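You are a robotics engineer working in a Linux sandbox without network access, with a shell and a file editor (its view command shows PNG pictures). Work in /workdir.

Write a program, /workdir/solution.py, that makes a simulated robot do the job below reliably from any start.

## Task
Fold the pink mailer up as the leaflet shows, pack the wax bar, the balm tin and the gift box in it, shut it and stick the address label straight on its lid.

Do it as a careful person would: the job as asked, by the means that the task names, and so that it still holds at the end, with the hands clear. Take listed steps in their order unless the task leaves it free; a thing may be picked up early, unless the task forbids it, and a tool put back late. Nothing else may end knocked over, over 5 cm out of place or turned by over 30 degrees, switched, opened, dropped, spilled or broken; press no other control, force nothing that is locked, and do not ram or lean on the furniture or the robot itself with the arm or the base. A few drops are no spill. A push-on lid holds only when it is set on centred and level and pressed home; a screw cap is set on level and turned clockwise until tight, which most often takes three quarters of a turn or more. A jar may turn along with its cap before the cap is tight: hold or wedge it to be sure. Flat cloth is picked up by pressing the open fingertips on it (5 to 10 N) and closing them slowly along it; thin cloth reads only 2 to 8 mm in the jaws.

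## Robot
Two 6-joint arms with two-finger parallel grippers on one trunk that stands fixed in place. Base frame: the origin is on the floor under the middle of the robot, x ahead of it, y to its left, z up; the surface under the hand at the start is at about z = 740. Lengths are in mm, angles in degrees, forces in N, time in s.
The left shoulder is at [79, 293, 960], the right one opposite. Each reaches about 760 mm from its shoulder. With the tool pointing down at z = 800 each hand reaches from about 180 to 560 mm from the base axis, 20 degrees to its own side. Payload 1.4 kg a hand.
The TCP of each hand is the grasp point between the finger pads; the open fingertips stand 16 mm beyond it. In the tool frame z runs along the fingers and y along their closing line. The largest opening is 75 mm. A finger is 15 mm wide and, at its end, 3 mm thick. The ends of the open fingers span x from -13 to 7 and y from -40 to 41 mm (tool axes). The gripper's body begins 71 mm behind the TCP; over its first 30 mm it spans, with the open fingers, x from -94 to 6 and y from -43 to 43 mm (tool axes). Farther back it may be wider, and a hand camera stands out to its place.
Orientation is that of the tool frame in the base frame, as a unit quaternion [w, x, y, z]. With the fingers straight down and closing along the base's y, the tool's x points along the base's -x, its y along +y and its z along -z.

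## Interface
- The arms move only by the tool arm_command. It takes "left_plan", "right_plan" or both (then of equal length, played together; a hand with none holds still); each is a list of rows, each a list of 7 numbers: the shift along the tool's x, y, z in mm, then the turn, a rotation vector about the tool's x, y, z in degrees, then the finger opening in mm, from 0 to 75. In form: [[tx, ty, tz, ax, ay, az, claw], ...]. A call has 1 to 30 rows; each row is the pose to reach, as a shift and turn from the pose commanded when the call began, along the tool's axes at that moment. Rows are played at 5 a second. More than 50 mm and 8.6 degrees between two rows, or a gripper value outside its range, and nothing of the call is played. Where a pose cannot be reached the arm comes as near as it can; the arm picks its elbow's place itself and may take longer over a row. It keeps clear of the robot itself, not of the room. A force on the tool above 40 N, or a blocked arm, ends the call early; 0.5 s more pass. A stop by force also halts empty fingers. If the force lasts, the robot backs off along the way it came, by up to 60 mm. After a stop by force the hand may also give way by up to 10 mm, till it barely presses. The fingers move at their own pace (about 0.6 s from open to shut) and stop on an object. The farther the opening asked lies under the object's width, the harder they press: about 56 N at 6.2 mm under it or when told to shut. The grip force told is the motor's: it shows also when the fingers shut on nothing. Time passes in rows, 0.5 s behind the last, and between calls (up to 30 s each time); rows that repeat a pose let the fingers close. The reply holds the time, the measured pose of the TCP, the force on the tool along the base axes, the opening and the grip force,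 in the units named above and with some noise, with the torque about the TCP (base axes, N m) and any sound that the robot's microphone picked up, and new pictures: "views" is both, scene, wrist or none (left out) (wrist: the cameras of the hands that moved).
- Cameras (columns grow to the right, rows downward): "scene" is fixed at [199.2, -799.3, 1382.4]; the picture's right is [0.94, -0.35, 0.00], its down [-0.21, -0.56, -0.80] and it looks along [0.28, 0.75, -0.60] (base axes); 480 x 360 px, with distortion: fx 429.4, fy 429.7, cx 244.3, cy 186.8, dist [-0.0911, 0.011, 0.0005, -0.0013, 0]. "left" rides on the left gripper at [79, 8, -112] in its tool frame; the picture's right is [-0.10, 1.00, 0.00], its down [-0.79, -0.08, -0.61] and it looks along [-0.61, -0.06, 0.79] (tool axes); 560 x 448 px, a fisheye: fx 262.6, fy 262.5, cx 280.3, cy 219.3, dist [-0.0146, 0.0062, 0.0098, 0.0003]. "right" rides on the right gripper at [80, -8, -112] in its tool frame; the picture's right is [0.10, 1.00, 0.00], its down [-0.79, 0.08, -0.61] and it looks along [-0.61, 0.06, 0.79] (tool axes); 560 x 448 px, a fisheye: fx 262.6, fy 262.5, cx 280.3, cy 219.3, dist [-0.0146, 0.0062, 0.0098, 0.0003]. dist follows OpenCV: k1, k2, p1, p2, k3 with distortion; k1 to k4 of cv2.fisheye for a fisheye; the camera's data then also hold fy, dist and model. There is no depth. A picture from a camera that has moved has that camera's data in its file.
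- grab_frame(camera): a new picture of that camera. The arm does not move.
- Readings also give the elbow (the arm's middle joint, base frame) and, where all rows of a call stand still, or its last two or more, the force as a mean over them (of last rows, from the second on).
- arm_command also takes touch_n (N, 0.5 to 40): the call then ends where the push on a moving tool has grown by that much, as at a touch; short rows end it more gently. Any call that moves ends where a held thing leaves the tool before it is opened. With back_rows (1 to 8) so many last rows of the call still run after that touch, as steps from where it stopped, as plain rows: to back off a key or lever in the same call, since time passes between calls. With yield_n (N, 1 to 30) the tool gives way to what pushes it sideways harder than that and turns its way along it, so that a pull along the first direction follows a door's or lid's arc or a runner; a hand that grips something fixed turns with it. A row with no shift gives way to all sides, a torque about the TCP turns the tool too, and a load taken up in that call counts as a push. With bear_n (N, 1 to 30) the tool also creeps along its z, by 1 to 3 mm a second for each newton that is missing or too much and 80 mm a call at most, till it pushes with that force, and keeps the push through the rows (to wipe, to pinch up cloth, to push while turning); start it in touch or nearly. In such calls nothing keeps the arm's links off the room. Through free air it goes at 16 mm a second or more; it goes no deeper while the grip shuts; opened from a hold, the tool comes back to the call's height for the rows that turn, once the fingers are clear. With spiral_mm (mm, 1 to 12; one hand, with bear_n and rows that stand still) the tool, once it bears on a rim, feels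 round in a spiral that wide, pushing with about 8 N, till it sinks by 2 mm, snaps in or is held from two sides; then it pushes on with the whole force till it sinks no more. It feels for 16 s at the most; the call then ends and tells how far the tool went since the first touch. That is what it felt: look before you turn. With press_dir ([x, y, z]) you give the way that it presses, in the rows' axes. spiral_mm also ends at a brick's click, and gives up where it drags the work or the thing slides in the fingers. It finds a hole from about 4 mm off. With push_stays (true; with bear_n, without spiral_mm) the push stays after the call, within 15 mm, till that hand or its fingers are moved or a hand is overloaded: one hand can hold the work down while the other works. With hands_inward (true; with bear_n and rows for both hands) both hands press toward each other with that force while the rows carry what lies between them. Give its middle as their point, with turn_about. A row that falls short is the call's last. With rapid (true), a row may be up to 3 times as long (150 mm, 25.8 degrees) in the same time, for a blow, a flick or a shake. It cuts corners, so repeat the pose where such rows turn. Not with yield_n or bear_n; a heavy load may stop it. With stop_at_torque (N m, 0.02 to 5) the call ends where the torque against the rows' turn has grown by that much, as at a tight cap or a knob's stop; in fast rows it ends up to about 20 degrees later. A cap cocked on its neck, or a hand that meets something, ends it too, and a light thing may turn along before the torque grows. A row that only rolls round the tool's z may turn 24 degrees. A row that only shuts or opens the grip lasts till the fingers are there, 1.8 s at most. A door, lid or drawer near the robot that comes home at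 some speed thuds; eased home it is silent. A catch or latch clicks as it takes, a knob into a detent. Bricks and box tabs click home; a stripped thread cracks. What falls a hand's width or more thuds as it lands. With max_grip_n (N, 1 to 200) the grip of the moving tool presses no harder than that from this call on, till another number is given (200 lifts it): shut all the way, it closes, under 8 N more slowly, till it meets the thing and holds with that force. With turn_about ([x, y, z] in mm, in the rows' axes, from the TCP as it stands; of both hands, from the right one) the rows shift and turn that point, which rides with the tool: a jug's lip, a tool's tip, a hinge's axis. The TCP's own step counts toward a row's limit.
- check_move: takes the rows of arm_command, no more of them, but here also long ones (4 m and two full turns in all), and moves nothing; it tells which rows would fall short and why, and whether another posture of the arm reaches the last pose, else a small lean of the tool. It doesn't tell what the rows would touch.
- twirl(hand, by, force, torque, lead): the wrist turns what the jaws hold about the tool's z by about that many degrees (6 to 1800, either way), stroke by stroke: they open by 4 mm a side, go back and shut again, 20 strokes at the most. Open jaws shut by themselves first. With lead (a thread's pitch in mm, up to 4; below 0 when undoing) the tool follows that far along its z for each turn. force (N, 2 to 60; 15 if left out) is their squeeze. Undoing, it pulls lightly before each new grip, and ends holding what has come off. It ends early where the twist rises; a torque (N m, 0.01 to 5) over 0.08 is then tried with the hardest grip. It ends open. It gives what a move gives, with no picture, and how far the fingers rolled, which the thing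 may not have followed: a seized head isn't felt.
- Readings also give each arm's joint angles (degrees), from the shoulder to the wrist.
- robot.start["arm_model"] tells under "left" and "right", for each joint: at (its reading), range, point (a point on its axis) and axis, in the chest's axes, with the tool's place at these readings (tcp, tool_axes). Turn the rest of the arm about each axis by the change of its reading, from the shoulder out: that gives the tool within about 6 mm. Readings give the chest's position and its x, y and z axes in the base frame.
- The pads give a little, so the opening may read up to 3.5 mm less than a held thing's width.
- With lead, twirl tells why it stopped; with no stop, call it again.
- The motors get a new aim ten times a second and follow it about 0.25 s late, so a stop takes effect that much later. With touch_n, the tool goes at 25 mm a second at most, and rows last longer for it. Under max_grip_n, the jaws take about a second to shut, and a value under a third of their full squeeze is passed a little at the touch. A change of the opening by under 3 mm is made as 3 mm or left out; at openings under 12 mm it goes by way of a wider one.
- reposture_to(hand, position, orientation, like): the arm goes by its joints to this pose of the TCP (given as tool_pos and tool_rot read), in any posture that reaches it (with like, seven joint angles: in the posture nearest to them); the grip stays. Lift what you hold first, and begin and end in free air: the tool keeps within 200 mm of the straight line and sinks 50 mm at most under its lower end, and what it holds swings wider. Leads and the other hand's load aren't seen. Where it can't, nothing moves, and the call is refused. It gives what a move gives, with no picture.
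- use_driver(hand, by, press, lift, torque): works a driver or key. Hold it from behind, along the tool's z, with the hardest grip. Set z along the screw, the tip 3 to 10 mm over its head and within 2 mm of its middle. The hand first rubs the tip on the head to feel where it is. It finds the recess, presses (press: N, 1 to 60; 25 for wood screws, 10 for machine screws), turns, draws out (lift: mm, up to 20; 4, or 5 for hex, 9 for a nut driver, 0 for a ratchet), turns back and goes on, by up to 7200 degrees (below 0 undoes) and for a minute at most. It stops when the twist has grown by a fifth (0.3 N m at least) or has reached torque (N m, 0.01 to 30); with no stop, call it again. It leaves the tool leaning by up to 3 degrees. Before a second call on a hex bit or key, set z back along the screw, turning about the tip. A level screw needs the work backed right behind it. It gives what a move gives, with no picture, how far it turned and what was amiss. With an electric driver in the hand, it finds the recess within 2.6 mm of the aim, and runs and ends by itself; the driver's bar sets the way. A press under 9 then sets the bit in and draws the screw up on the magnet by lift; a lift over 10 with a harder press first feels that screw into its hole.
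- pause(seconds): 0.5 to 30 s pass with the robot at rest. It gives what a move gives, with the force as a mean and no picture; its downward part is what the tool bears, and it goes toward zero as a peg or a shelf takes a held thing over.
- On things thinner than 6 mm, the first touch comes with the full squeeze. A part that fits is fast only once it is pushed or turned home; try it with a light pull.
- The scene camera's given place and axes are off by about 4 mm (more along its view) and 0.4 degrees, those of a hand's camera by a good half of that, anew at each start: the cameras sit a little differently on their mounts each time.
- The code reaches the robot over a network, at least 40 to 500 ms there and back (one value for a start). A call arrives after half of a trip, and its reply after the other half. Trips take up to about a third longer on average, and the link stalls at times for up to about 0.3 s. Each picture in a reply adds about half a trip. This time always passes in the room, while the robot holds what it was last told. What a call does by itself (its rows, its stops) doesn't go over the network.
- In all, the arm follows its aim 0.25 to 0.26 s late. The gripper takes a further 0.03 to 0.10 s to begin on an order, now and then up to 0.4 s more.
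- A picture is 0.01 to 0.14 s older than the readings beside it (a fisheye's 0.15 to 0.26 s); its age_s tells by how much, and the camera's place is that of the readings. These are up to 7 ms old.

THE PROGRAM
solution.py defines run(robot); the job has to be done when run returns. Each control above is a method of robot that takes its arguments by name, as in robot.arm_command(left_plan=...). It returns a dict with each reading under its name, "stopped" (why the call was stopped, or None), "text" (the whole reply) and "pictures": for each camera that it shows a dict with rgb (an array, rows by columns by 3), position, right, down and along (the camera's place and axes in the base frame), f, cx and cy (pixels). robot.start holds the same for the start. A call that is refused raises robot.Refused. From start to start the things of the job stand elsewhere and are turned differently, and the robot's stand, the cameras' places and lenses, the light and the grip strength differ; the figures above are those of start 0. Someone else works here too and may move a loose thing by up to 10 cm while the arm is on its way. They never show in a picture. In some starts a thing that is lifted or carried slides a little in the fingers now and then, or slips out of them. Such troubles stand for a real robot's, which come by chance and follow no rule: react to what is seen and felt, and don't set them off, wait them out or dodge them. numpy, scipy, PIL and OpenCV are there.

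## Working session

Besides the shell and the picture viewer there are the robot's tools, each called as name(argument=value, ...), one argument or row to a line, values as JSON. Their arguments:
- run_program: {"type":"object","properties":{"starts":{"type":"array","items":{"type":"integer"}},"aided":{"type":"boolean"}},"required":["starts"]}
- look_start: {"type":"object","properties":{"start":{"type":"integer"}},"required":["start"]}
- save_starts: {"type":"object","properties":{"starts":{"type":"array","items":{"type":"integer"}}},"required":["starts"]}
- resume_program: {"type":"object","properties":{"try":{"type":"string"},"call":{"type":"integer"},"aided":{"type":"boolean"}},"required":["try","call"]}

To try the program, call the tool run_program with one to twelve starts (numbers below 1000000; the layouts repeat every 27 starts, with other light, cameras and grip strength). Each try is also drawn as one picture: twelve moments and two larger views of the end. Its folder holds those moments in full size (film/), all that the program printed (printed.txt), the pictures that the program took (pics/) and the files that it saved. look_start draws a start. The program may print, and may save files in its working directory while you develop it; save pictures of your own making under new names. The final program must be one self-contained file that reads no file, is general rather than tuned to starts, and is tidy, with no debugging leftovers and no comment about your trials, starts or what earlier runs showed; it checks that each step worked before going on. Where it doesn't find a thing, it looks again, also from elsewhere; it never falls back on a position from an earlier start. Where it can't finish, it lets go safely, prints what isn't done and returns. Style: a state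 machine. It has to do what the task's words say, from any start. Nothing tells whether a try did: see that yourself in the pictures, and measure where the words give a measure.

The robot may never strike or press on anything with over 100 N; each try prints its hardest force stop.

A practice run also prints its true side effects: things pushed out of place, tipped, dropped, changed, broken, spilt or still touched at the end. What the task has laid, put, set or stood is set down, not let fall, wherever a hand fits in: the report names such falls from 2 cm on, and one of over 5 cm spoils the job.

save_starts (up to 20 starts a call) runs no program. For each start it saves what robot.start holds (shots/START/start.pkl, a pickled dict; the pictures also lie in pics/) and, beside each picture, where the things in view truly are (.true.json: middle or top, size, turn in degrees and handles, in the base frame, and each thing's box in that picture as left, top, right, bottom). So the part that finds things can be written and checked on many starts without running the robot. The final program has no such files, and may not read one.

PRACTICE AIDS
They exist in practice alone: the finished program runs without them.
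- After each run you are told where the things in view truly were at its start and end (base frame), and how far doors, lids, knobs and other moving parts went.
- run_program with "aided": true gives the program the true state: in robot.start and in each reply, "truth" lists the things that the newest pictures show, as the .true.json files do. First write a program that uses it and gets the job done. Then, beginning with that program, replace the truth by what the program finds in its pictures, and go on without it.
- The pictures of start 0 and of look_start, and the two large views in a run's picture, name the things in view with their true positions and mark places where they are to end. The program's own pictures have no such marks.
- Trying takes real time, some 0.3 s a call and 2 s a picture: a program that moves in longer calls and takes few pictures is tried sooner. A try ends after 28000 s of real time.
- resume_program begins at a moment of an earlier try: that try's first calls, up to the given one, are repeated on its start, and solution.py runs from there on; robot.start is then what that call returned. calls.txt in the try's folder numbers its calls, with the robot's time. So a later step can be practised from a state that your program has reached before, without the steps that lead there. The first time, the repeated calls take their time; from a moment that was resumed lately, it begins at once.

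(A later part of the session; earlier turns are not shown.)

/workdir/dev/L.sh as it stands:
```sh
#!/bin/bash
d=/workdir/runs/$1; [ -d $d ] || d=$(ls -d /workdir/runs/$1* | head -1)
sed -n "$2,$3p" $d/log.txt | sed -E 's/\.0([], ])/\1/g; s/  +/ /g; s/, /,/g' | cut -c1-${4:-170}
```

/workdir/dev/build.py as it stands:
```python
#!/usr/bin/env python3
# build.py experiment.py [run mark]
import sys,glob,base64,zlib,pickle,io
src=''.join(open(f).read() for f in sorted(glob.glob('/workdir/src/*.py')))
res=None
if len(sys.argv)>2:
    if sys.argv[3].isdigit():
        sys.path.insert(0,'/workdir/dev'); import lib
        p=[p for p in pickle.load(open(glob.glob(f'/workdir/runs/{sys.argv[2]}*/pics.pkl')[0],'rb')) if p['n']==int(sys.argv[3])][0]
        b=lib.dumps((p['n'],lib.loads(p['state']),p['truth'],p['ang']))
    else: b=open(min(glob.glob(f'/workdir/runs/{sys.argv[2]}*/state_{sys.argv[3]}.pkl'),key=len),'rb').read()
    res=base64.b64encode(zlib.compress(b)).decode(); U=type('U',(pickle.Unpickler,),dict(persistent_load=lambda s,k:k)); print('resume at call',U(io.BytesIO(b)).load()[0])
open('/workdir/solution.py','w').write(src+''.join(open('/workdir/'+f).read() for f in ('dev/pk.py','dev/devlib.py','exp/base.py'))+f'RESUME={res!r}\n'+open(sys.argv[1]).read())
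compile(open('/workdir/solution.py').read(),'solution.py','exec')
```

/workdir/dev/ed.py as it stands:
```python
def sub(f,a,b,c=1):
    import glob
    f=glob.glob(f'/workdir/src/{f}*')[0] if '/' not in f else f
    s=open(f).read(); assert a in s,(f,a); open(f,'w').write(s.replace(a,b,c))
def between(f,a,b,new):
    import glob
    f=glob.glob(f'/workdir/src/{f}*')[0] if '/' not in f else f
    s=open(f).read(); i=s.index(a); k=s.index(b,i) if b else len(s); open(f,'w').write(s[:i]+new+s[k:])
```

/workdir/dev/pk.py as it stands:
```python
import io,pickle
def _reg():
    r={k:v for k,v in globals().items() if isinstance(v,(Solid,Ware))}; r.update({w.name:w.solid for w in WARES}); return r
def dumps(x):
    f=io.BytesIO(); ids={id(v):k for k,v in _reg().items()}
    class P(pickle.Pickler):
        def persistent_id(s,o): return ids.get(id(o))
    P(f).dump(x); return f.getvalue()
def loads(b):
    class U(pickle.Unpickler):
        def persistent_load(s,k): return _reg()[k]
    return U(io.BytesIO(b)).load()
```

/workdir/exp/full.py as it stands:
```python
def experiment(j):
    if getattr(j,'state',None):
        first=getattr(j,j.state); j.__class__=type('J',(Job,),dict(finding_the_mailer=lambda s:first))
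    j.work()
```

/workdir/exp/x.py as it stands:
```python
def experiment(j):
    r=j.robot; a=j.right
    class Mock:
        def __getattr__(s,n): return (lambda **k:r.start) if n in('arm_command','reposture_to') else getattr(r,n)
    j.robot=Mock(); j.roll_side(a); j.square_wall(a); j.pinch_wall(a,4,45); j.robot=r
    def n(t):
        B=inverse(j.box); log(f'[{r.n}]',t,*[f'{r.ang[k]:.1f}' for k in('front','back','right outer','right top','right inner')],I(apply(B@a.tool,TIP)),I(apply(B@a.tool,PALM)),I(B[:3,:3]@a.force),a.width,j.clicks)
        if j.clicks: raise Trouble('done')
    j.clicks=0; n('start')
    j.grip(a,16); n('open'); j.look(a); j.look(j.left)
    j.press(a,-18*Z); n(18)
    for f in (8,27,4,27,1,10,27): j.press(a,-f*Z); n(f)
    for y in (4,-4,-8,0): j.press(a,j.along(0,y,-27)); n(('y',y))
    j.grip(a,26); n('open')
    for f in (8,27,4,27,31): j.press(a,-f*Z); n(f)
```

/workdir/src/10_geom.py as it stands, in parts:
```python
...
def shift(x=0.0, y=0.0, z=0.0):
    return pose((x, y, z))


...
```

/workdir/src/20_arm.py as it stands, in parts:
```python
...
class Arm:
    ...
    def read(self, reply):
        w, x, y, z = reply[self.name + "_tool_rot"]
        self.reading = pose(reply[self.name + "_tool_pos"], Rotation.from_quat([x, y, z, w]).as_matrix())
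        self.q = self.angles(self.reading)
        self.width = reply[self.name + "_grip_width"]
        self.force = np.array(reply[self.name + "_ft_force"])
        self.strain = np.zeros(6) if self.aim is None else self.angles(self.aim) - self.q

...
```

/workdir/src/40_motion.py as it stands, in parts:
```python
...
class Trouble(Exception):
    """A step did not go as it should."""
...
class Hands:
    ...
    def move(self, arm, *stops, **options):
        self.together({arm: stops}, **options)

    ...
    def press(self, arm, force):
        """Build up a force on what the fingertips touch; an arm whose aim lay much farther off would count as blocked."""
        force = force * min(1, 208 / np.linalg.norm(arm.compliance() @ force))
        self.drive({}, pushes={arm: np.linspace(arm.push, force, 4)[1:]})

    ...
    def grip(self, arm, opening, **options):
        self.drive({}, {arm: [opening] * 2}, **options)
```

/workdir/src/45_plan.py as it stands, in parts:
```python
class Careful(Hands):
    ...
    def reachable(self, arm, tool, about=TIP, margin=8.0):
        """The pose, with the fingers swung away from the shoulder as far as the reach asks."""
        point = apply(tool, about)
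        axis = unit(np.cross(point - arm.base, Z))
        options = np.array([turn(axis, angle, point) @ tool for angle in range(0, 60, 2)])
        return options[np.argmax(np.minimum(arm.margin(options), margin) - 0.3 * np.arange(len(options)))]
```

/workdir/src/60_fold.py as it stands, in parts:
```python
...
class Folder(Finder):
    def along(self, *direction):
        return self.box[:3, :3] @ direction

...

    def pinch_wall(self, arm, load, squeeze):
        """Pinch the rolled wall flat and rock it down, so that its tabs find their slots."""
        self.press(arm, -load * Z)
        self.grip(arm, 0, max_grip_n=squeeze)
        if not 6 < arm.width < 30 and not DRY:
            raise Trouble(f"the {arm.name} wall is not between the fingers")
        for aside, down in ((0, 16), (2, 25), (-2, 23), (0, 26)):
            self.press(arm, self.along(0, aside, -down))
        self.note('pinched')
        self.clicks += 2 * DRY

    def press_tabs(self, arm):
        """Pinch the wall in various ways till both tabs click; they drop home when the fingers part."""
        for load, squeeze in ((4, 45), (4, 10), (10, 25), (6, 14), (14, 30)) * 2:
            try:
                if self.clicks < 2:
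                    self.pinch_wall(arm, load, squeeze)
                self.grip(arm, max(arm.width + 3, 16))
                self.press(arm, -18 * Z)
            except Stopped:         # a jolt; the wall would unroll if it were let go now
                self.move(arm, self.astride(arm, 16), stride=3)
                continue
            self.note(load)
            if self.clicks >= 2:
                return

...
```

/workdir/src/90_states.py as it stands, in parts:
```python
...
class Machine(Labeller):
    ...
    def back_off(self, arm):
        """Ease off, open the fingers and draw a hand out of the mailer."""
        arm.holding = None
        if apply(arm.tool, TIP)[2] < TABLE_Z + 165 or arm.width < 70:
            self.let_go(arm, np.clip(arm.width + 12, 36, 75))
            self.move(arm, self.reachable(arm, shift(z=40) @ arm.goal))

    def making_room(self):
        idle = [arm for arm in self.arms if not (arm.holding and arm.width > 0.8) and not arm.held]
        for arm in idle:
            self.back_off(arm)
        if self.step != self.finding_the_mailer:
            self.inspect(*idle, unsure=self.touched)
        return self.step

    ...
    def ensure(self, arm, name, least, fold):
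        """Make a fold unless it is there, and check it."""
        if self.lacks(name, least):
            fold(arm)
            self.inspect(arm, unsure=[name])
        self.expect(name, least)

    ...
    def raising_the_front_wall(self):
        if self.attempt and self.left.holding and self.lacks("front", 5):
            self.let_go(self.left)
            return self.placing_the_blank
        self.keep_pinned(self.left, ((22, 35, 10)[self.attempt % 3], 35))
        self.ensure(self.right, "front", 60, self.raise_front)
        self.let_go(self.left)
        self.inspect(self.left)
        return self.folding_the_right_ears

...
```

resume_program(
  try="143_start1002",
  call=347,
  aided=true,
)

```text
start 1002: the program ran to its end; ended at 750 s after 0 calls; force stops 0; side effects: order box right side is still touched; order box right inner is still touched; order box left side is still touched; order box left inner is still touched; order box right roll is still touched; picture: runs/145_start1002/film.png
truly, at the start (base frame, mm): pink mailer middle [412.0, -94.0, 741.0], turned -110.0 degrees; wax bar middle [451.0, 249.0, 753.0], turned -87.0 degrees; pink mailer inside top [416.0, -95.0, 743.0], turned -110.0 degrees; balm tin middle [363.0, 240.0, 753.0], turned -76.0 degrees; gift box middle [538.0, 258.0, 753.0], turned -80.0 degrees; address label middle [419.0, -426.0, 815.0], turned -83.0 degrees; label feeder middle [457.0, -422.0, 777.0], turned -83.0 degrees; pink mailer right inner wall middle [345.0, -279.0, 741.0], turned to 0.0 degrees (shut 90.0, open 0.0); pink mailer right wall top middle [357.0, -246.0, 741.0], turned to 0.0 degrees (shut 90.0, open 0.0); orange t-shirt middle [611.0, -619.0, 770.0], its own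 corners (two of the hem, then the upper outer ends) [[623.0, -651.0, 749.0], [629.0, -625.0, 741.0], [698.0, -561.0, 741.0], [512.0, -646.0, 742.0]], the middle of its top edge [595.0, -576.0, 742.0], 22% lying open; order tray middle [451.0, 249.0, 744.0], turned -84.0 degrees; pink mailer right outer wall middle [369.0, -212.0, 741.0], turned to -0.0 degrees (shut 90.0, open 0.0); pink mailer right back ear middle [455.0, -232.0, 741.0], turned to 0.0 degrees (shut 90.0, open 0.0); pink mailer right lid wing middle [542.0, -253.0, 741.0], turned to 0.0 degrees (shut 90.0, open 0.0); pink mailer right front ear middle [290.0, -172.0, 741.0], turned to -0.0 degrees (shut 90.0, open 0.0)
truly, at the end (base frame, mm): pink mailer middle [409.0, -10.0, 741.0], turned -95.0 degrees; wax bar middle [451.0, 249.0, 753.0], turned -87.0 degrees; balm tin middle [363.0, 240.0, 753.0], turned -76.0 degrees; gift box middle [538.0, 258.0, 753.0], turned -80.0 degrees; address label middle [419.0, -426.0, 815.0], turned -83.0 degrees; pink mailer right back ear middle [433.0, -103.0, 774.0], turned to 89.5 degrees (shut 90.0, open 0.0); pink mailer right outer wall middle [400.0, -103.0, 774.0], turned to 90.0 degrees (shut 90.0, open 0.0); pink mailer right inner wall middle [401.0, -97.0, 777.0], turned to 109.3 degrees (shut 90.0, open 0.0); pink mailer left outer wall middle [417.0, 83.0, 774.0], turned to 89.9 degrees (shut 90.0, open 0.0); pink mailer left inner wall middle [417.0, 76.0, 774.0], turned to 87.9 degrees (shut 90.0, open 0.0); pink mailer left wall top middle [417.0, 79.0, 806.0], turned to 92.5 degrees (shut 90.0, open 0.0); pink mailer right wall top middle [400.0, -100.0, 808.0], turned to 70.8 degrees (shut 90.0, open 0.0); pink mailer left front ear middle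 [384.0, 83.0, 774.0], turned to 89.5 degrees (shut 90.0, open 0.0); pink mailer right front ear middle [367.0, -97.0, 774.0], turned to 89.5 degrees (shut 90.0, open 0.0); pink mailer left lid wing middle [505.0, 88.0, 855.0], turned to 0.3 degrees (shut 90.0, open 0.0); pink mailer back wall middle [467.0, -15.0, 774.0], turned to 86.7 degrees (shut 90.0, open 0.0)
truly, parts that move: pink mailer right inner wall turns from 90 (shut) to 0 (open) degrees: 0 at the start, 0 to 110.1 on the way, 109.3 at the end; pink mailer right wall top turns from 90 (shut) to 0 (open) degrees: 0 at the start, 0 to 99.4 on the way, 70.8 at the end; pink mailer right outer wall turns from 90 (shut) to 0 (open) degrees: -0 at the start, -0 to 90.4 on the way, 90 at the end; pink mailer right back ear turns from 90 (shut) to 0 (open) degrees: 0 at the start, 0 to 90 on the way, 89.5 at the end; pink mailer right lid wing turns from 90 (shut) to 0 (open) degrees: 0 at the start, 0 to 0 on the way, 0 at the end; pink mailer right front ear turns from 90 (shut) to 0 (open) degrees: -0 at the start, -0 to 90 on the way, 89.5 at the end; pink mailer left back ear turns from 90 (shut) to 0 (open) degrees: 89.5 at the start, 89.5 to 89.5 on the way, 89.5 at the end; pink mailer left inner wall turns from 90 (shut) to 0 (open) degrees: 88 at the start, 87.9 to 88 on the way, 87.9 at the end
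```

```bash
cd /workdir && dev/L.sh 145 5 32 200
```

```text
<run_path>.Trouble: the right arm is held up

!! CRASH
== mark end 353 t 750.1
real 0.39 cpu 1.37 pics 0
```

```bash
cd /workdir && sed -i 's/j.roll_side(a); j.square_wall(a); j.pinch/j.square_wall(a); j.pinch/' exp/x.py && python3 dev/build.py exp/x.py 143_start1002 rolling_the_right_wall
```

```text
resume at call 353
```

resume_program(
  try="143_start1002",
  call=347,
  aided=true,
)

```text
start 1002: the program ran to its end; ended at 775 s after 21 calls; force stops 0; side effects: order box right side is still touched; order box left side is still touched; order box left inner is still touched; order box right roll is still touched; picture: runs/146_start1002/film.png
truly, at the start (base frame, mm): pink mailer middle [412.0, -94.0, 741.0], turned -110.0 degrees; wax bar middle [451.0, 249.0, 753.0], turned -87.0 degrees; pink mailer inside top [416.0, -95.0, 743.0], turned -110.0 degrees; balm tin middle [363.0, 240.0, 753.0], turned -76.0 degrees; gift box middle [538.0, 258.0, 753.0], turned -80.0 degrees; address label middle [419.0, -426.0, 815.0], turned -83.0 degrees; label feeder middle [457.0, -422.0, 777.0], turned -83.0 degrees; pink mailer right inner wall middle [345.0, -279.0, 741.0], turned to 0.0 degrees (shut 90.0, open 0.0); pink mailer right wall top middle [357.0, -246.0, 741.0], turned to 0.0 degrees (shut 90.0, open 0.0); orange t-shirt middle [611.0, -619.0, 770.0], its own corners (two of the hem, then the upper outer ends) [[623.0, -651.0, 749.0], [629.0, -625.0, 741.0], [698.0, -561.0, 741.0], [512.0, -646.0, 742.0]], the middle of its top edge [595.0, -576.0, 742.0], 22% lying open; order tray middle [451.0, 249.0, 744.0], turned -84.0 degrees; pink mailer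 right outer wall middle [369.0, -212.0, 741.0], turned to -0.0 degrees (shut 90.0, open 0.0); pink mailer right back ear middle [455.0, -232.0, 741.0], turned to 0.0 degrees (shut 90.0, open 0.0); pink mailer right lid wing middle [542.0, -253.0, 741.0], turned to 0.0 degrees (shut 90.0, open 0.0); pink mailer right front ear middle [290.0, -172.0, 741.0], turned to -0.0 degrees (shut 90.0, open 0.0)
truly, at the end (base frame, mm): pink mailer middle [409.0, -10.0, 741.0], turned -95.0 degrees; wax bar middle [451.0, 249.0, 753.0], turned -87.0 degrees; balm tin middle [363.0, 240.0, 753.0], turned -76.0 degrees; gift box middle [538.0, 258.0, 753.0], turned -80.0 degrees; address label middle [419.0, -426.0, 815.0], turned -83.0 degrees; pink mailer right back ear middle [433.0, -103.0, 774.0], turned to 89.5 degrees (shut 90.0, open 0.0); pink mailer right inner wall middle [401.0, -96.0, 777.0], turned to 107.6 degrees (shut 90.0, open 0.0); pink mailer left outer wall middle [417.0, 83.0, 774.0], turned to 89.9 degrees (shut 90.0, open 0.0); pink mailer left inner wall middle [417.0, 76.0, 774.0], turned to 87.9 degrees (shut 90.0, open 0.0); pink mailer right outer wall middle [400.0, -103.0, 774.0], turned to 89.8 degrees (shut 90.0, open 0.0); pink mailer left wall top middle [417.0, 79.0, 806.0], turned to 92.5 degrees (shut 90.0, open 0.0); pink mailer right wall top middle [400.0, -100.0, 808.0], turned to 70.4 degrees (shut 90.0, open 0.0); pink mailer left front ear middle [384.0, 83.0, 774.0], turned to 89.5 degrees (shut 90.0, open 0.0); pink mailer right front ear middle [368.0, -97.0, 774.0], turned to 89.5 degrees (shut 90.0, open 0.0); pink mailer back wall middle [467.0, -15.0, 774.0], turned to 86.7 degrees (shut 90.0, open 0.0); pink mailer left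 lid wing middle [505.0, 88.0, 855.0], turned to 0.3 degrees (shut 90.0, open 0.0)
truly, parts that move: pink mailer right inner wall turns from 90 (shut) to 0 (open) degrees: 0 at the start, 0 to 109.3 on the way, 107.6 at the end; pink mailer right wall top turns from 90 (shut) to 0 (open) degrees: 0 at the start, 0 to 70.8 on the way, 70.4 at the end; pink mailer right outer wall turns from 90 (shut) to 0 (open) degrees: -0 at the start, -0 to 90.3 on the way, 89.8 at the end; pink mailer right back ear turns from 90 (shut) to 0 (open) degrees: 0 at the start, 0 to 89.9 on the way, 89.5 at the end; pink mailer right lid wing turns from 90 (shut) to 0 (open) degrees: 0 at the start, 0 to 0 on the way, 0 at the end; pink mailer right front ear turns from 90 (shut) to 0 (open) degrees: -0 at the start, -0 to 89.8 on the way, 89.5 at the end; pink mailer left outer wall turns from 90 (shut) to 0 (open) degrees: 89.9 at the start, 89.8 to 89.9 on the way, 89.9 at the end; pink mailer left inner wall turns from 90 (shut) to 0 (open) degrees: 87.9 at the start, 87.9 to 87.9 on the way, 87.9 at the end
```

```bash
cd /workdir && dev/L.sh 146 3 32 200
```

```text
[353] start 86.5 86.7 90 70.8 109.3 (32,-87,19) (-37,-89,71) (0,-1,28) 8.4 0
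[354] open 87.1 86.7 89.9 70 108.7 (32,-85,19) (-37,-86,71) (-1,-1,30) 15.7 0
[357] 18 87.1 86.7 89.8 69.8 108.9 (36,-85,25) (-35,-86,75) (3,0,12) 15.4 0
[358] 8 87.1 86.7 89.8 69.6 109 (35,-86,25) (-35,-86,75) (1,0,3) 15.4 0
[359] 27 87.1 86.7 89.8 70.1 108.5 (32,-84,20) (-38,-86,71) (2,-1,28) 15.7 0
[360] 4 87.1 86.7 89.8 69.7 108.8 (35,-86,25) (-35,-87,75) (-1,-1,5) 15.7 0
[361] 27 87.1 86.7 89.8 70.1 108.4 (32,-84,20) (-38,-85,71) (2,-1,28) 15.7 0
[362] 1 87.1 86.7 89.8 69.7 108.8 (35,-87,24) (-35,-87,75) (-1,-1,2) 15.7 0
[363] 10 87.1 86.7 89.8 69.8 108.6 (36,-84,26) (-35,-85,76) (0,-1,16) 15.7 0
[364] 27 87.1 86.7 89.8 70.2 108.2 (32,-85,20) (-38,-86,71) (1,-1,29) 15.7 0
[365] ('y',4) 87.1 86.7 90.3 69.4 108.9 (36,-84,25) (-35,-85,75) (3,-4,20) 15.7 0
[366] ('y',-4) 87.1 86.7 89.7 70.3 108 (33,-85,20) (-37,-86,71) (-3,5,30) 15.1 0
[367] ('y',-8) 87.1 86.7 89.7 70.4 107.9 (33,-84,20) (-37,-86,71) (-1,10,29) 14.8 0
[368] ('y',0) 87.7 86.7 89.8 70.2 108 (34,-85,24) (-36,-86,74) (2,0,21) 15.7 0
[369] open 87.7 86.7 89.8 70.2 108 (34,-79,24) (-36,-82,74) (1,0,22) 25.5 0
[370] 8 87.7 86.7 89.8 70 108.2 (35,-80,25) (-35,-82,75) (-1,2,5) 25.5 0
[371] 27 87.7 86.7 89.8 70.3 107.8 (33,-79,20) (-37,-82,71) (1,0,28) 25.5 0
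[372] 4 87.7 86.7 89.8 69.9 108.1 (36,-81,25) (-34,-83,75) (-2,1,4) 25.5 0
[373] 27 87.7 86.7 89.8 70.3 107.7 (32,-78,21) (-38,-81,71) (2,0,29) 25.5 0
[374] 31 87.7 86.7 89.8 70.4 107.6 (32,-77,21) (-38,-80,71) (2,0,31) 25.5 0
== mark end 374 t 775.3
real 42.43 cpu 1.07 pics 2
```

```bash
cd /workdir && python3 - <<'EOF'
s=open('exp/x.py').read()
s=s[:s.index("    j.grip(a,16); n('open')")]+'''    j.press(a,-4*Z); j.grip(a,16); n('open')
    for w in (11.5,11,10.5,10,9.5,9):
        j.press(a,-4*Z); j.grip(a,w); n(('w',w)); j.press(a,-15*Z); n(15); j.press(a,-25*Z); n(25); j.grip(a,16)
'''
s=s.replace("if j.clicks: raise Trouble('done')","if j.clicks: raise SystemError")
open('exp/x.py','w').write(s)
EOF
python3 dev/build.py exp/x.py 143_start1002 rolling_the_right_wall
```

```text
resume at call 353
```

resume_program(
  try="143_start1002",
  call=347,
  aided=true,
)

```text
start 1002: the program ran to its end; ended at 777 s after 23 calls; force stops 0; side effects: order box right side is still touched; order box left side is still touched; order box left inner is still touched; order box right roll is still touched; picture: runs/147_start1002/film.png
truly, at the start (base frame, mm): pink mailer middle [412.0, -94.0, 741.0], turned -110.0 degrees; wax bar middle [451.0, 249.0, 753.0], turned -87.0 degrees; pink mailer inside top [416.0, -95.0, 743.0], turned -110.0 degrees; balm tin middle [363.0, 240.0, 753.0], turned -76.0 degrees; gift box middle [538.0, 258.0, 753.0], turned -80.0 degrees; address label middle [419.0, -426.0, 815.0], turned -83.0 degrees; label feeder middle [457.0, -422.0, 777.0], turned -83.0 degrees; pink mailer right inner wall middle [345.0, -279.0, 741.0], turned to 0.0 degrees (shut 90.0, open 0.0); pink mailer right wall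 top middle [357.0, -246.0, 741.0], turned to 0.0 degrees (shut 90.0, open 0.0); orange t-shirt middle [611.0, -619.0, 770.0], its own corners (two of the hem, then the upper outer ends) [[623.0, -651.0, 749.0], [629.0, -625.0, 741.0], [698.0, -561.0, 741.0], [512.0, -646.0, 742.0]], the middle of its top edge [595.0, -576.0, 742.0], 22% lying open; order tray middle [451.0, 249.0, 744.0], turned -84.0 degrees; pink mailer right outer wall middle [369.0, -212.0, 741.0], turned to -0.0 degrees (shut 90.0, open 0.0); pink mailer right back ear middle [455.0, -232.0, 741.0], turned to 0.0 degrees (shut 90.0, open 0.0); pink mailer right lid wing middle [542.0, -253.0, 741.0], turned to 0.0 degrees (shut 90.0, open 0.0); pink mailer right front ear middle [290.0, -172.0, 741.0], turned to -0.0 degrees (shut 90.0, open 0.0)
truly, at the end (base frame, mm): pink mailer middle [409.0, -10.0, 741.0], turned -95.0 degrees; wax bar middle [451.0, 249.0, 753.0], turned -87.0 degrees; balm tin middle [363.0, 240.0, 753.0], turned -76.0 degrees; gift box middle [538.0, 258.0, 753.0], turned -80.0 degrees; address label middle [419.0, -426.0, 815.0], turned -83.0 degrees; pink mailer right back ear middle [432.0, -102.0, 773.0], turned to 89.5 degrees (shut 90.0, open 0.0); pink mailer right outer wall middle [400.0, -103.0, 774.0], turned to 89.6 degrees (shut 90.0, open 0.0); pink mailer right inner wall middle [401.0, -96.0, 775.0], turned to 95.3 degrees (shut 90.0, open 0.0); pink mailer left outer wall middle [417.0, 83.0, 774.0], turned to 90.0 degrees (shut 90.0, open 0.0); pink mailer left inner wall middle [417.0, 77.0, 774.0], turned to 87.9 degrees (shut 90.0, open 0.0); pink mailer left wall top middle [417.0, 80.0, 806.0], turned to 92.6 degrees (shut 90.0, open 0.0);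 pink mailer right wall top middle [400.0, -100.0, 807.0], turned to 84.8 degrees (shut 90.0, open 0.0); pink mailer left front ear middle [385.0, 83.0, 773.0], turned to 89.6 degrees (shut 90.0, open 0.0); pink mailer right front ear middle [368.0, -97.0, 773.0], turned to 89.5 degrees (shut 90.0, open 0.0); pink mailer left lid wing middle [501.0, 88.0, 856.0], turned to 0.3 degrees (shut 90.0, open 0.0); pink mailer back wall middle [466.0, -15.0, 774.0], turned to 88.7 degrees (shut 90.0, open 0.0)
truly, parts that move: pink mailer right inner wall turns from 90 (shut) to 0 (open) degrees: 0 at the start, 0 to 109.6 on the way, 95.3 at the end; pink mailer right wall top turns from 90 (shut) to 0 (open) degrees: 0 at the start, 0 to 84.8 on the way, 84.8 at the end; pink mailer right outer wall turns from 90 (shut) to 0 (open) degrees: -0 at the start, -0 to 90.3 on the way, 89.6 at the end; pink mailer right back ear turns from 90 (shut) to 0 (open) degrees: 0 at the start, 0 to 89.8 on the way, 89.5 at the end; pink mailer right lid wing turns from 90 (shut) to 0 (open) degrees: 0 at the start, 0 to 0 on the way, 0 at the end; pink mailer right front ear turns from 90 (shut) to 0 (open) degrees: -0 at the start, -0 to 89.8 on the way, 89.5 at the end; pink mailer left outer wall turns from 90 (shut) to 0 (open) degrees: 89.9 at the start, 89.9 to 90 on the way, 90 at the end; pink mailer left inner wall turns from 90 (shut) to 0 (open) degrees: 87.9 at the start, 87.9 to 87.9 on the way, 87.9 at the end
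```

```bash
cd /workdir && dev/L.sh 147 3 32 200; for d in runs/13[38]_* runs/140_*; do awk '/mark rolling|mark packing0/{if(n)printf "%d ",n; n=0} /\] pinched/{n++}' $d/log.txt; echo -n "| "; done
```

```text
[353] start 86.5 86.7 90 70.8 109.3 (32,-87,19) (-37,-89,71) (0,-1,28) 8.4 0
[355] open 87.1 86.7 89.9 69.5 109.2 (36,-87,24) (-34,-89,75) (1,-1,0) 15.4 0
[357] ('w',11.5) 87.1 86.7 89.9 69.5 109.2 (36,-88,24) (-34,-89,75) (-1,-1,0) 11.5 0
[358] 15 87.1 86.7 89.9 69.9 108.8 (36,-86,25) (-34,-87,75) (-1,-1,21) 11.5 0
[359] 25 87.1 86.7 89.9 70 108.6 (33,-87,20) (-37,-88,71) (1,-2,28) 11.8 0
[362] ('w',11) 87.1 86.7 90.3 68.9 109.6 (36,-88,25) (-35,-88,75) (1,-2,2) 10.9 0
[363] 15 87.1 86.7 90.3 69 109.5 (36,-85,26) (-35,-85,76) (1,-3,19) 10.9 0
[364] 25 87.7 86.7 90.2 69 109.4 (33,-88,20) (-37,-88,71) (0,-2,27) 10.9 0
[367] ('w',10.5) 87.7 86.7 90.3 69 109.3 (36,-88,25) (-35,-87,75) (-1,-1,4) 11.2 0
[368] 15 87.7 86.7 90.1 69.7 108.7 (36,-85,26) (-35,-85,75) (-1,-2,22) 11.2 0
[369] 25 87.7 86.7 90 70 108.4 (34,-86,21) (-37,-87,71) (1,-2,28) 11.2 0
 ! 372 stopped in row 2 (right hand): the held thing left the tool; the commanded pose is now the measured one
[375] ('w',10) 87.1 86.7 89.7 76.2 103.4 (36,-88,26) (-35,-87,75) (1,1,0) 9.8 0
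 ! 376 heard: click,click
[376] 15 88.9 88.7 89.6 84.7 95.4 (35,-85,24) (-36,-85,74) (-2,-1,20) 9.8 2
 File "solution.py",line 2853,in experiment
 j.press(a,-4*Z); j.grip(a,w); n(('w',w)); j.press(a,-15*Z); n(15); j.press(a,-25*Z); n(25); j.grip(a,16)
 File "solution.py",line 2849,in n
 if j.clicks: raise SystemError
SystemError

!! CRASH
== mark end 376 t 777.4
real 46.26 cpu 1.03 pics 0
2 7 | 1 1 | 1 1 | 1 4 | 1 1 | 1 | 1 1 | 1 1 | | | 1 | 1 5 | 1 3 | 7 1 | 1 7 | 1 1 | 1 | 5 6 | 1 4 | 5 9 | 10 4 1 | 1 1 | 1 | 1 2 | 2 | | 1 7 | | 2 | 4 5 | 1 1 | 3 6 | 3 3 | 1 1 | 
```

```bash
cd /workdir && python3 - <<'EOF'
exec(open('dev/ed.py').read())
sub('60','''    def pinch_wall(self, arm, load, squeeze):
        """Pinch the rolled wall flat and rock it down, so that its tabs find their slots."""
        self.press(arm, -load * Z)
        self.grip(arm, 0, max_grip_n=squeeze)''','''    def pinch_wall(self, arm, load, opening):
        """Pinch the rolled wall flat and rock it down, so that its tabs find their slots."""
        self.press(arm, -load * Z)
        self.grip(arm, opening, max_grip_n=45)''')
sub('60','''        """Pinch the wall in various ways till both tabs click; they drop home when the fingers part."""
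        for load, squeeze in ((4, 45), (4, 10), (10, 25), (6, 14), (14, 30)) * 2:
            try:
                if self.clicks < 2:
                    self.pinch_wall(arm, load, squeeze)''','''        """Pinch the wall to about its finished thickness, which holds the tabs over their slots, till both click."""
        for load, opening in ((4, 9.8), (4, 9.3), (4, 0), (4, 10.2), (10, 9.6), (10, 8)) * 2:
            try:
                if self.clicks < 2:
                    self.pinch_wall(arm, load, opening)''')
sub('60','''        for aside, down in ((0, 16), (2, 25), (-2, 23), (0, 26)):
            self.press(arm, self.along(0, aside, -down))''','''        for aside, down in ((0, 16), (2, 25), (-2, 23), (0, 26)):
            if self.clicks < 2:
                self.press(arm, self.along(0, aside, -down))''')
sub('90','self.ensure(self.right, "front", 60, self.raise_front)','self.ensure(self.right, "front", 73, self.raise_front)')
sub('90','''                self.back_off(arm)
        return None''','''                self.back_off(arm)
                self.move(arm, self.reachable(arm, shift(y=arm.side * 50, z=80) @ arm.goal))
        return None''')
EOF
python3 dev/build.py exp/full.py
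```

```text
(no output)
```

run_program(
  starts=[1002,1012,1013,1014,1015,1016,1017,1018,1019,1020,1021,1022],
  aided=true,
)

```text
start 1002: the program ran to its end; ended at 1285 s after 574 calls; force stops 0; side effects: none; picture: runs/148_start1002/film.png
truly, at the start (base frame, mm): pink mailer middle [412.0, -94.0, 741.0], turned -110.0 degrees; wax bar middle [451.0, 249.0, 753.0], turned -87.0 degrees; pink mailer inside top [416.0, -95.0, 743.0], turned -110.0 degrees; balm tin middle [363.0, 240.0, 753.0], turned -76.0 degrees; gift box middle [538.0, 258.0, 753.0], turned -80.0 degrees; address label middle [419.0, -426.0, 815.0], turned -83.0 degrees; label feeder middle [457.0, -422.0, 777.0], turned -83.0 degrees; pink mailer right inner wall middle [345.0, -279.0, 741.0], turned to 0.0 degrees (shut 90.0, open 0.0); pink mailer right wall top middle [357.0, -246.0, 741.0], turned to 0.0 degrees (shut 90.0, open 0.0); orange t-shirt middle [611.0, -619.0, 770.0], its own corners (two of the hem, then the upper outer ends) [[623.0, -651.0, 749.0], [629.0, -625.0, 741.0], [698.0, -561.0, 741.0], [512.0, -646.0, 742.0]], the middle of its top edge [595.0, -576.0, 742.0], 22% lying open; order tray middle [451.0, 249.0, 744.0], turned -84.0 degrees; pink mailer right outer wall middle [369.0, -212.0, 741.0], turned to -0.0 degrees (shut 90.0, open 0.0); pink mailer right back ear middle [455.0, -232.0, 741.0], turned to 0.0 degrees (shut 90.0, open 0.0); pink mailer right lid wing middle [542.0, -253.0, 741.0], turned to 0.0 degrees (shut 90.0, open 0.0); pink mailer right front ear middle [290.0, -172.0, 741.0], turned to -0.0 degrees (shut 90.0, open 0.0)
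truly, at the end (base frame, mm): address label middle [425.0, -35.0, 806.0], turned -93.0 degrees; pink mailer left wall top middle [429.0, 78.0, 807.0], turned to 85.3 degrees (shut 90.0, open 0.0); pink mailer right wall top middle [421.0, -102.0, 807.0], turned to 88.4 degrees (shut 90.0, open 0.0); pink mailer left lid wing middle [430.0, 70.0, 780.0], turned to 89.1 degrees (shut 90.0, open 0.0); pink mailer left outer wall middle [429.0, 82.0, 774.0], turned to 89.6 degrees (shut 90.0, open 0.0); pink mailer right lid wing middle [423.0, -94.0, 780.0], turned to 89.1 degrees (shut 90.0, open 0.0); pink mailer right outer wall middle [421.0, -105.0, 774.0], turned to 89.6 degrees (shut 90.0, open 0.0); pink mailer left inner wall middle [429.0, 74.0, 775.0], turned to 94.1 degrees (shut 90.0, open 0.0); pink mailer right inner wall middle [422.0, -98.0, 775.0], turned to 90.9 degrees (shut 90.0, open 0.0); pink mailer lid middle [426.0, -12.0, 804.0], turned to 91.3 degrees (shut 90.0, open 0.0); order tray middle [451.0, 249.0, 744.0], turned -84.0 degrees; pink mailer front wall middle [368.0, -10.0, 774.0], turned to 89.3 degrees (shut 90.0, open 0.0); label feeder middle [457.0, -422.0, 777.0], turned -83.0 degrees
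truly, parts that move: pink mailer right inner wall turns from 90 (shut) to 0 (open) degrees: 0 at the start, 0 to 110.4 on the way, 90.9 at the end; pink mailer right wall top turns from 90 (shut) to 0 (open) degrees: 0 at the start, 0 to 98.2 on the way, 88.4 at the end; pink mailer right outer wall turns from 90 (shut) to 0 (open) degrees: -0 at the start, -0 to 95 on the way, 89.6 at the end; pink mailer right back ear turns from 90 (shut) to 0 (open) degrees: 0 at the start, 0 to 143.7 on the way, 89.5 at the end; pink mailer right lid wing turns from 90 (shut) to 0 (open) degrees: 0 at the start, -1.4 to 150.8 on the way, 89.1 at the end; pink mailer right front ear turns from 90 (shut) to 0 (open) degrees: -0 at the start, -27.9 to 140.7 on the way, 89.5 at the end; pink mailer front wall turns from 90 (shut) to 0 (open) degrees: 0 at the start, 0 to 147 on the way, 89.3 at the end; pink mailer back wall turns from 90 (shut) to 0 (open) degrees: -0 at the start, -0 to 91.2 on the way, 91.1 at the end

start 1012: the program ran to its end; ended at 1288 s after 551 calls; force stops 0; side effects: none; picture: runs/148_start1012/film.png
truly, at the start (base frame, mm): pink mailer middle [380.0, -39.0, 741.0], turned -100.0 degrees; wax bar middle [434.0, 320.0, 753.0], turned -90.0 degrees; pink mailer inside top [384.0, -39.0, 743.0], turned -100.0 degrees; balm tin middle [346.0, 315.0, 753.0], turned -79.0 degrees; gift box middle [522.0, 325.0, 753.0], turned -83.0 degrees; address label middle [439.0, -390.0, 815.0], turned -100.0 degrees; label feeder middle [476.0, -396.0, 777.0], turned -100.0 degrees; pink mailer right inner wall middle [345.0, -233.0, 741.0], turned to 0.0 degrees (shut 90.0, open 0.0); order tray middle [434.0, 320.0, 744.0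], turned -87.0 degrees; pink mailer right wall top middle [351.0, -198.0, 741.0], turned to 0.0 degrees (shut 90.0, open 0.0); pink mailer right outer wall middle [358.0, -163.0, 741.0], turned to -0.0 degrees (shut 90.0, open 0.0); pink mailer right front ear middle [273.0, -136.0, 741.0], turned to -0.0 degrees (shut 90.0, open 0.0); pink mailer right back ear middle [446.0, -168.0, 741.0], turned to 0.0 degrees (shut 90.0, open 0.0); orange t-shirt middle [611.0, -569.0, 770.0], its own corners (two of the hem, then the upper outer ends) [[623.0, -601.0, 749.0], [629.0, -575.0, 741.0], [698.0, -511.0, 741.0], [512.0, -596.0, 742.0]], the middle of its top edge [595.0, -526.0, 742.0], 22% lying open; pink mailer right lid wing middle [535.0, -175.0, 741.0], turned to 0.0 degrees (shut 90.0, open 0.0)
truly, at the end (base frame, mm): address label middle [425.0, -63.0, 806.0], turned -90.0 degrees; pink mailer left wall top middle [420.0, 51.0, 807.0], turned to 88.9 degrees (shut 90.0, open 0.0); pink mailer right wall top middle [422.0, -130.0, 807.0], turned to 89.2 degrees (shut 90.0, open 0.0); pink mailer left outer wall middle [420.0, 54.0, 774.0], turned to 89.6 degrees (shut 90.0, open 0.0); pink mailer left lid wing middle [422.0, 42.0, 780.0], turned to 91.6 degrees (shut 90.0, open 0.0); pink mailer right lid wing middle [423.0, -122.0, 780.0], turned to 89.6 degrees (shut 90.0, open 0.0); pink mailer right outer wall middle [422.0, -133.0, 774.0], turned to 89.6 degrees (shut 90.0, open 0.0); pink mailer left inner wall middle [421.0, 47.0, 775.0], turned to 90.5 degrees (shut 90.0, open 0.0); pink mailer right inner wall middle [422.0, -126.0, 775.0], turned to 90.1 degrees (shut 90.0, open 0.0); pink mailer lid middle [421.0, -39.0, 804.0], turned to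 91.4 degrees (shut 90.0, open 0.0); pink mailer front wall middle [364.0, -40.0, 774.0], turned to 89.3 degrees (shut 90.0, open 0.0); label feeder middle [476.0, -396.0, 777.0], turned -100.0 degrees; order tray middle [434.0, 320.0, 744.0], turned -87.0 degrees
truly, parts that move: pink mailer right inner wall turns from 90 (shut) to 0 (open) degrees: 0 at the start, 0 to 108.2 on the way, 90.1 at the end; pink mailer right wall top turns from 90 (shut) to 0 (open) degrees: 0 at the start, 0 to 98.2 on the way, 89.2 at the end; pink mailer right outer wall turns from 90 (shut) to 0 (open) degrees: -0 at the start, -0 to 95.2 on the way, 89.6 at the end; pink mailer right front ear turns from 90 (shut) to 0 (open) degrees: -0 at the start, -32.1 to 142.2 on the way, 89.5 at the end; pink mailer right back ear turns from 90 (shut) to 0 (open) degrees: 0 at the start, 0 to 142.9 on the way, 89.5 at the end; pink mailer right lid wing turns from 90 (shut) to 0 (open) degrees: 0 at the start, -1.5 to 151.1 on the way, 89.6 at the end; pink mailer front wall turns from 90 (shut) to 0 (open) degrees: 0 at the start, 0 to 148.2 on the way, 89.3 at the end; pink mailer back wall turns from 90 (shut) to 0 (open) degrees: -0 at the start, -0 to 91.2 on the way, 91 at the end

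start 1013: the program ran to its end; ended at 1431 s after 535 calls; force stops 0; side effects: none; picture: runs/148_start1013/film.png
truly, at the start (base frame, mm): pink mailer middle [312.0, -18.0, 741.0], turned -73.0 degrees; wax bar middle [434.0, 287.0, 753.0], turned -92.0 degrees; pink mailer inside top [316.0, -17.0, 743.0], turned -73.0 degrees; balm tin middle [346.0, 286.0, 753.0], turned -81.0 degrees; gift box middle [522.0, 289.0, 753.0], turned -85.0 degrees; address label middle [431.0, -332.0, 815.0], turned -113.0 degrees; pink mailer right outer wall middle [348.0, -139.0, 741.0], turned to -0.0 degrees (shut 90.0, open 0.0); pink mailer right front ear middle [261.0, -153.0, 741.0], turned to -0.0 degrees (shut 90.0, open 0.0); pink mailer right wall top middle [358.0, -173.0, 741.0], turned to 0.0 degrees (shut 90.0, open 0.0); pink mailer front wall middle [227.0, -44.0, 741.0], turned to 0.0 degrees (shut 90.0, open 0.0); pink mailer right back ear middle [429.0, -104.0, 741.0], turned to 0.0 degrees (shut 90.0, open 0.0); pink mailer right inner wall middle [368.0, -207.0, 741.0], turned to 0.0 degrees (shut 90.0, open 0.0); pink mailer back wall middle [398.0, 7.0, 741.0], turned to -0.0 degrees (shut 90.0, open 0.0); pink mailer left inner wall middle [256.0, 171.0, 741.0], turned to 0.0 degrees (shut 90.0, open 0.0); pink mailer left wall top middle [266.0, 137.0, 741.0], turned to 0.0 degrees (shut 90.0, open 0.0); pink mailer right lid wing middle [512.0, -70.0, 741.0], turned to 0.0 degrees (shut 90.0, open 0.0)
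truly, at the end (base frame, mm): address label middle [432.0, -37.0, 806.0], turned -93.0 degrees; pink mailer left wall top middle [435.0, 74.0, 807.0], turned to 89.3 degrees (shut 90.0, open 0.0); pink mailer right wall top middle [429.0, -106.0, 807.0], turned to 89.5 degrees (shut 90.0, open 0.0); pink mailer left lid wing middle [436.0, 66.0, 780.0], turned to 89.6 degrees (shut 90.0, open 0.0); pink mailer left outer wall middle [435.0, 77.0, 774.0], turned to 89.6 degrees (shut 90.0, open 0.0); pink mailer right outer wall middle [429.0, -110.0, 774.0], turned to 89.6 degrees (shut 90.0, open 0.0); pink mailer right lid wing middle [431.0, -98.0, 780.0], turned to 89.5 degrees (shut 90.0, open 0.0); pink mailer left inner wall middle [435.0, 70.0, 775.0], turned to 90.0 degrees (shut 90.0, open 0.0); pink mailer right inner wall middle [429.0, -103.0, 775.0], turned to 89.9 degrees (shut 90.0, open 0.0); pink mailer lid middle [432.0, -16.0, 804.0], turned to 91.4 degrees (shut 90.0, open 0.0); pink mailer front wall middle [375.0, -14.0, 774.0], turned to 89.4 degrees (shut 90.0, open 0.0); label feeder middle [466.0, -347.0, 777.0], turned -113.0 degrees; order tray middle [434.0, 291.0, 744.0], turned -90.0 degrees; mailer leaflet middle [764.0, -68.0, 873.0], turned -88.0 degrees; orange t-shirt middle [561.0, -569.0, 770.0], its own corners (two of the hem, then the upper outer ends) [[573.0, -601.0, 749.0], [580.0, -575.0, 741.0], [648.0, -511.0, 741.0], [462.0, -596.0, 742.0]], the middle of its top edge [545.0, -525.0, 742.0], 22% lying open
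truly, parts that move: pink mailer right outer wall turns from 90 (shut) to 0 (open) degrees: -0 at the start, -0 to 95.2 on the way, 89.6 at the end; pink mailer right front ear turns from 90 (shut) to 0 (open) degrees: -0 at the start, -27.9 to 143.9 on the way, 89.5 at the end; pink mailer right wall top turns from 90 (shut) to 0 (open) degrees: 0 at the start, 0 to 99.6 on the way, 89.5 at the end; pink mailer front wall turns from 90 (shut) to 0 (open) degrees: 0 at the start, 0 to 147 on the way, 89.4 at the end; pink mailer right back ear turns from 90 (shut) to 0 (open) degrees: 0 at the start, 0 to 142.9 on the way, 89.5 at the end; pink mailer right inner wall turns from 90 (shut) to 0 (open) degrees: 0 at the start, 0 to 107.3 on the way, 89.9 at the end; pink mailer back wall turns from 90 (shut) to 0 (open) degrees: -0 at the start, -0.2 to 91.2 on the way, 91 at the end; pink mailer left inner wall turns from 90 (shut) to 0 (open) degrees: 0 at the start, 0 to 105 on the way, 90 at the end

start 1014: the program ran to its end; ended at 1336 s after 546 calls; force stops 0; side effects: none; picture: runs/148_start1014/film.png
truly, at the start (base frame, mm): pink mailer middle [399.0, -10.0, 741.0], turned -103.0 degrees; wax bar middle [441.0, 358.0, 753.0], turned -76.0 degrees; pink mailer inside top [403.0, -10.0, 743.0], turned -103.0 degrees; balm tin middle [357.0, 331.0, 753.0], turned -65.0 degrees; gift box middle [525.0, 384.0, 753.0], turned -69.0 degrees; address label middle [439.0, -307.0, 815.0], turned -110.0 degrees; pink mailer right front ear middle [288.0, -102.0, 741.0], turned to -0.0 degrees (shut 90.0, open 0.0); pink mailer right outer wall middle [371.0, -132.0, 741.0], turned to -0.0 degrees (shut 90.0, open 0.0); pink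 mailer front wall middle [313.0, 10.0, 741.0], turned to 0.0 degrees (shut 90.0, open 0.0); pink mailer right wall top middle [363.0, -167.0, 741.0], turned to 0.0 degrees (shut 90.0, open 0.0); pink mailer right inner wall middle [356.0, -202.0, 741.0], turned to 0.0 degrees (shut 90.0, open 0.0); pink mailer right back ear middle [459.0, -141.0, 741.0], turned to 0.0 degrees (shut 90.0, open 0.0); pink mailer back wall middle [486.0, -29.0, 741.0], turned to -0.0 degrees (shut 90.0, open 0.0); pink mailer left front ear middle [339.0, 122.0, 741.0], turned to -0.0 degrees (shut 90.0, open 0.0); pink mailer left inner wall middle [443.0, 183.0, 741.0], turned to 0.0 degrees (shut 90.0, open 0.0); pink mailer left wall top middle [435.0, 148.0, 741.0], turned to 0.0 degrees (shut 90.0, open 0.0)
truly, at the end (base frame, mm): address label middle [420.0, -41.0, 806.0], turned -92.0 degrees; pink mailer left wall top middle [419.0, 72.0, 807.0], turned to 89.6 degrees (shut 90.0, open 0.0); pink mailer right wall top middle [415.0, -108.0, 807.0], turned to 89.5 degrees (shut 90.0, open 0.0); pink mailer left lid wing middle [420.0, 65.0, 780.0], turned to 89.1 degrees (shut 90.0, open 0.0); pink mailer left outer wall middle [419.0, 76.0, 774.0], turned to 89.6 degrees (shut 90.0, open 0.0); pink mailer right outer wall middle [415.0, -111.0, 774.0], turned to 89.6 degrees (shut 90.0, open 0.0); pink mailer right lid wing middle [417.0, -100.0, 780.0], turned to 89.1 degrees (shut 90.0, open 0.0); pink mailer left inner wall middle [419.0, 69.0, 775.0], turned to 89.8 degrees (shut 90.0, open 0.0); pink mailer right inner wall middle [415.0, -104.0, 775.0], turned to 89.9 degrees (shut 90.0, open 0.0); pink mailer lid middle [417.0, -18.0, 804.0], turned to 91.3 degrees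 (shut 90.0, open 0.0); pink mailer front wall middle [360.0, -17.0, 774.0], turned to 89.3 degrees (shut 90.0, open 0.0); label feeder middle [475.0, -320.0, 777.0], turned -110.0 degrees; order tray middle [441.0, 358.0, 744.0], turned -73.0 degrees; orange t-shirt middle [611.0, -519.0, 770.0], its own corners (two of the hem, then the upper outer ends) [[623.0, -551.0, 749.0], [630.0, -525.0, 741.0], [698.0, -461.0, 741.0], [512.0, -546.0, 742.0]], the middle of its top edge [595.0, -475.0, 742.0], 22% lying open
truly, parts that move: pink mailer right front ear turns from 90 (shut) to 0 (open) degrees: -0 at the start, -27.6 to 141.7 on the way, 89.5 at the end; pink mailer right outer wall turns from 90 (shut) to 0 (open) degrees: -0 at the start, -0 to 96.1 on the way, 89.6 at the end; pink mailer front wall turns from 90 (shut) to 0 (open) degrees: 0 at the start, 0 to 146.5 on the way, 89.3 at the end; pink mailer right wall top turns from 90 (shut) to 0 (open) degrees: 0 at the start, 0 to 98.8 on the way, 89.5 at the end; pink mailer right inner wall turns from 90 (shut) to 0 (open) degrees: 0 at the start, 0 to 106.8 on the way, 89.9 at the end; pink mailer right back ear turns from 90 (shut) to 0 (open) degrees: 0 at the start, 0 to 143.4 on the way, 89.5 at the end; pink mailer back wall turns from 90 (shut) to 0 (open) degrees: -0 at the start, -0 to 91.2 on the way, 91.1 at the end; pink mailer left front ear turns from 90 (shut) to 0 (open) degrees: -0 at the start, -27.6 to 146.4 on the way, 89.5 at the end

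start 1015: the program ran to its end; ended at 1370 s after 541 calls; force stops 1, the hardest at 40 N; side effects: none; picture: runs/148_start1015/film.png
truly, at the start (base frame, mm): pink mailer middle [462.0, -56.0, 741.0], turned -70.0 degrees; wax bar middle [532.0, 314.0, 753.0], turned -95.0 degrees; pink mailer inside top [466.0, -55.0, 743.0], turned -70.0 degrees; balm tin middle [444.0, 316.0, 753.0], turned -84.0 degrees; gift box middle [620.0, 311.0, 753.0], turned -88.0 degrees; address label middle [535.0, -400.0, 815.0], turned -69.0 degrees; label feeder middle [570.0, -387.0, 777.0], turned -69.0 degrees; pink mailer right front ear middle [421.0, -195.0, 741.0], turned to -0.0 degrees (shut 90.0, open 0.0); pink mailer right inner wall middle [531.0, -241.0, 741.0], turned to 0.0 degrees (shut 90.0, open 0.0); pink mailer right wall top middle [519.0, -208.0, 741.0], turned to 0.0 degrees (shut 90.0, open 0.0); order tray middle [532.0, 314.0, 744.0], turned -92.0 degrees; pink mailer right outer wall middle [506.0, -174.0, 741.0], turned to -0.0 degrees (shut 90.0, open 0.0); pink mailer front wall middle [379.0, -87.0, 741.0], turned to 0.0 degrees (shut 90.0, open 0.0)
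truly, at the end (base frame, mm): address label middle [424.0, -34.0, 806.0], turned -74.0 degrees; pink mailer left wall top middle [390.0, 76.0, 807.0], turned to 81.5 degrees (shut 90.0, open 0.0); pink mailer right wall top middle [435.0, -98.0, 807.0], turned to 89.0 degrees (shut 90.0, open 0.0); pink mailer left outer wall middle [389.0, 79.0, 774.0], turned to 89.6 degrees (shut 90.0, open 0.0); pink mailer right lid wing middle [435.0, -91.0, 780.0], turned to 89.1 degrees (shut 90.0, open 0.0); pink mailer right outer wall middle [436.0, -102.0, 774.0], turned to 89.6 degrees (shut 90.0, open 0.0); pink mailer left inner wall middle [391.0, 73.0, 776.0], turned to 97.8 degrees (shut 90.0, open 0.0); pink mailer right inner wall middle [434.0, -95.0, 775.0], turned to 90.4 degrees (shut 90.0, open 0.0); pink mailer lid middle [413.0, -11.0, 804.0], turned to 91.5 degrees (shut 90.0, open 0.0); pink mailer front wall middle [357.0, -25.0, 774.0], turned to 89.4 degrees (shut 90.0, open 0.0); label feeder middle [570.0, -387.0, 777.0], turned -69.0 degrees; order tray middle [532.0, 314.0, 744.0], turned -92.0 degrees
truly, parts that move: pink mailer right front ear turns from 90 (shut) to 0 (open) degrees: -0 at the start, -24.2 to 141.3 on the way, 89.5 at the end; pink mailer right inner wall turns from 90 (shut) to 0 (open) degrees: 0 at the start, 0 to 107.2 on the way, 90.4 at the end; pink mailer right wall top turns from 90 (shut) to 0 (open) degrees: 0 at the start, 0 to 98.4 on the way, 89 at the end; pink mailer right outer wall turns from 90 (shut) to 0 (open) degrees: -0 at the start, -0 to 95.9 on the way, 89.6 at the end; pink mailer front wall turns from 90 (shut) to 0 (open) degrees: 0 at the start, 0 to 145.3 on the way, 89.4 at the end; pink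 mailer left front ear turns from 90 (shut) to 0 (open) degrees: -0 at the start, -24.2 to 150.6 on the way, 89.5 at the end; pink mailer left outer wall turns from 90 (shut) to 0 (open) degrees: -0 at the start, -0 to 95.8 on the way, 89.6 at the end; pink mailer right back ear turns from 90 (shut) to 0 (open) degrees: 0 at the start, 0 to 145.2 on the way, 89.5 at the end

start 1016: the program ran to its end; ended at 1317 s after 601 calls; force stops 1, the hardest at 43 N; side effects: none; picture: runs/148_start1016/film.png
truly, at the start (base frame, mm): pink mailer middle [418.0, 46.0, 741.0], turned -76.0 degrees; wax bar middle [534.0, 371.0, 753.0], turned -95.0 degrees; pink mailer inside top [421.0, 47.0, 743.0], turned -76.0 degrees; balm tin middle [446.0, 373.0, 753.0], turned -84.0 degrees; gift box middle [622.0, 368.0, 753.0], turned -88.0 degrees; address label middle [515.0, -244.0, 815.0], turned -120.0 degrees; pink mailer left inner wall middle [371.0, 237.0, 741.0], turned to 0.0 degrees (shut 90.0, open 0.0); pink mailer left wall top middle [380.0, 203.0, 741.0], turned to 0.0 degrees (shut 90.0, open 0.0); pink mailer left front ear middle [305.0, 137.0, 741.0], turned to -0.0 degrees (shut 90.0, open 0.0); pink mailer left outer wall middle [388.0, 168.0, 741.0], turned to -0.0 degrees (shut 90.0, open 0.0); pink mailer left back ear middle [476.0, 178.0, 741.0], turned to 0.0 degrees (shut 90.0, open 0.0); label feeder middle [548.0, -263.0, 777.0], turned -120.0 degrees; pink mailer front wall middle [331.0, 25.0, 741.0], turned to 0.0 degrees (shut 90.0, open 0.0); pink mailer right inner wall middle [464.0, -146.0, 741.0], turned to 0.0 degrees (shut 90.0, open 0.0); order tray middle [534.0, 371.0, 744.0], turned -92.0 degrees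; pink mailer right front ear middle [359.0, -87.0, 741.0], turned to -0.0 degrees (shut 90.0, open 0.0)
truly, at the end (base frame, mm): address label middle [419.0, 11.0, 806.0], turned -92.0 degrees; pink mailer left wall top middle [418.0, 127.0, 807.0], turned to 89.6 degrees (shut 90.0, open 0.0); pink mailer right wall top middle [414.0, -54.0, 806.0], turned to 91.1 degrees (shut 90.0, open 0.0); pink mailer left lid wing middle [419.0, 119.0, 780.0], turned to 89.1 degrees (shut 90.0, open 0.0); pink mailer left outer wall middle [418.0, 130.0, 774.0], turned to 89.6 degrees (shut 90.0, open 0.0); pink mailer right lid wing middle [416.0, -46.0, 780.0], turned to 89.1 degrees (shut 90.0, open 0.0); pink mailer right outer wall middle [414.0, -57.0, 774.0], turned to 89.6 degrees (shut 90.0, open 0.0); pink mailer left inner wall middle [418.0, 123.0, 775.0], turned to 89.8 degrees (shut 90.0, open 0.0); pink mailer right inner wall middle [414.0, -50.0, 774.0], turned to 88.2 degrees (shut 90.0, open 0.0); pink mailer lid middle [417.0, 37.0, 804.0], turned to 91.3 degrees (shut 90.0, open 0.0); pink mailer front wall middle [359.0, 38.0, 774.0], turned to 89.3 degrees (shut 90.0, open 0.0); label feeder middle [548.0, -263.0, 777.0], turned -120.0 degrees; order tray middle [534.0, 371.0, 744.0], turned -92.0 degrees
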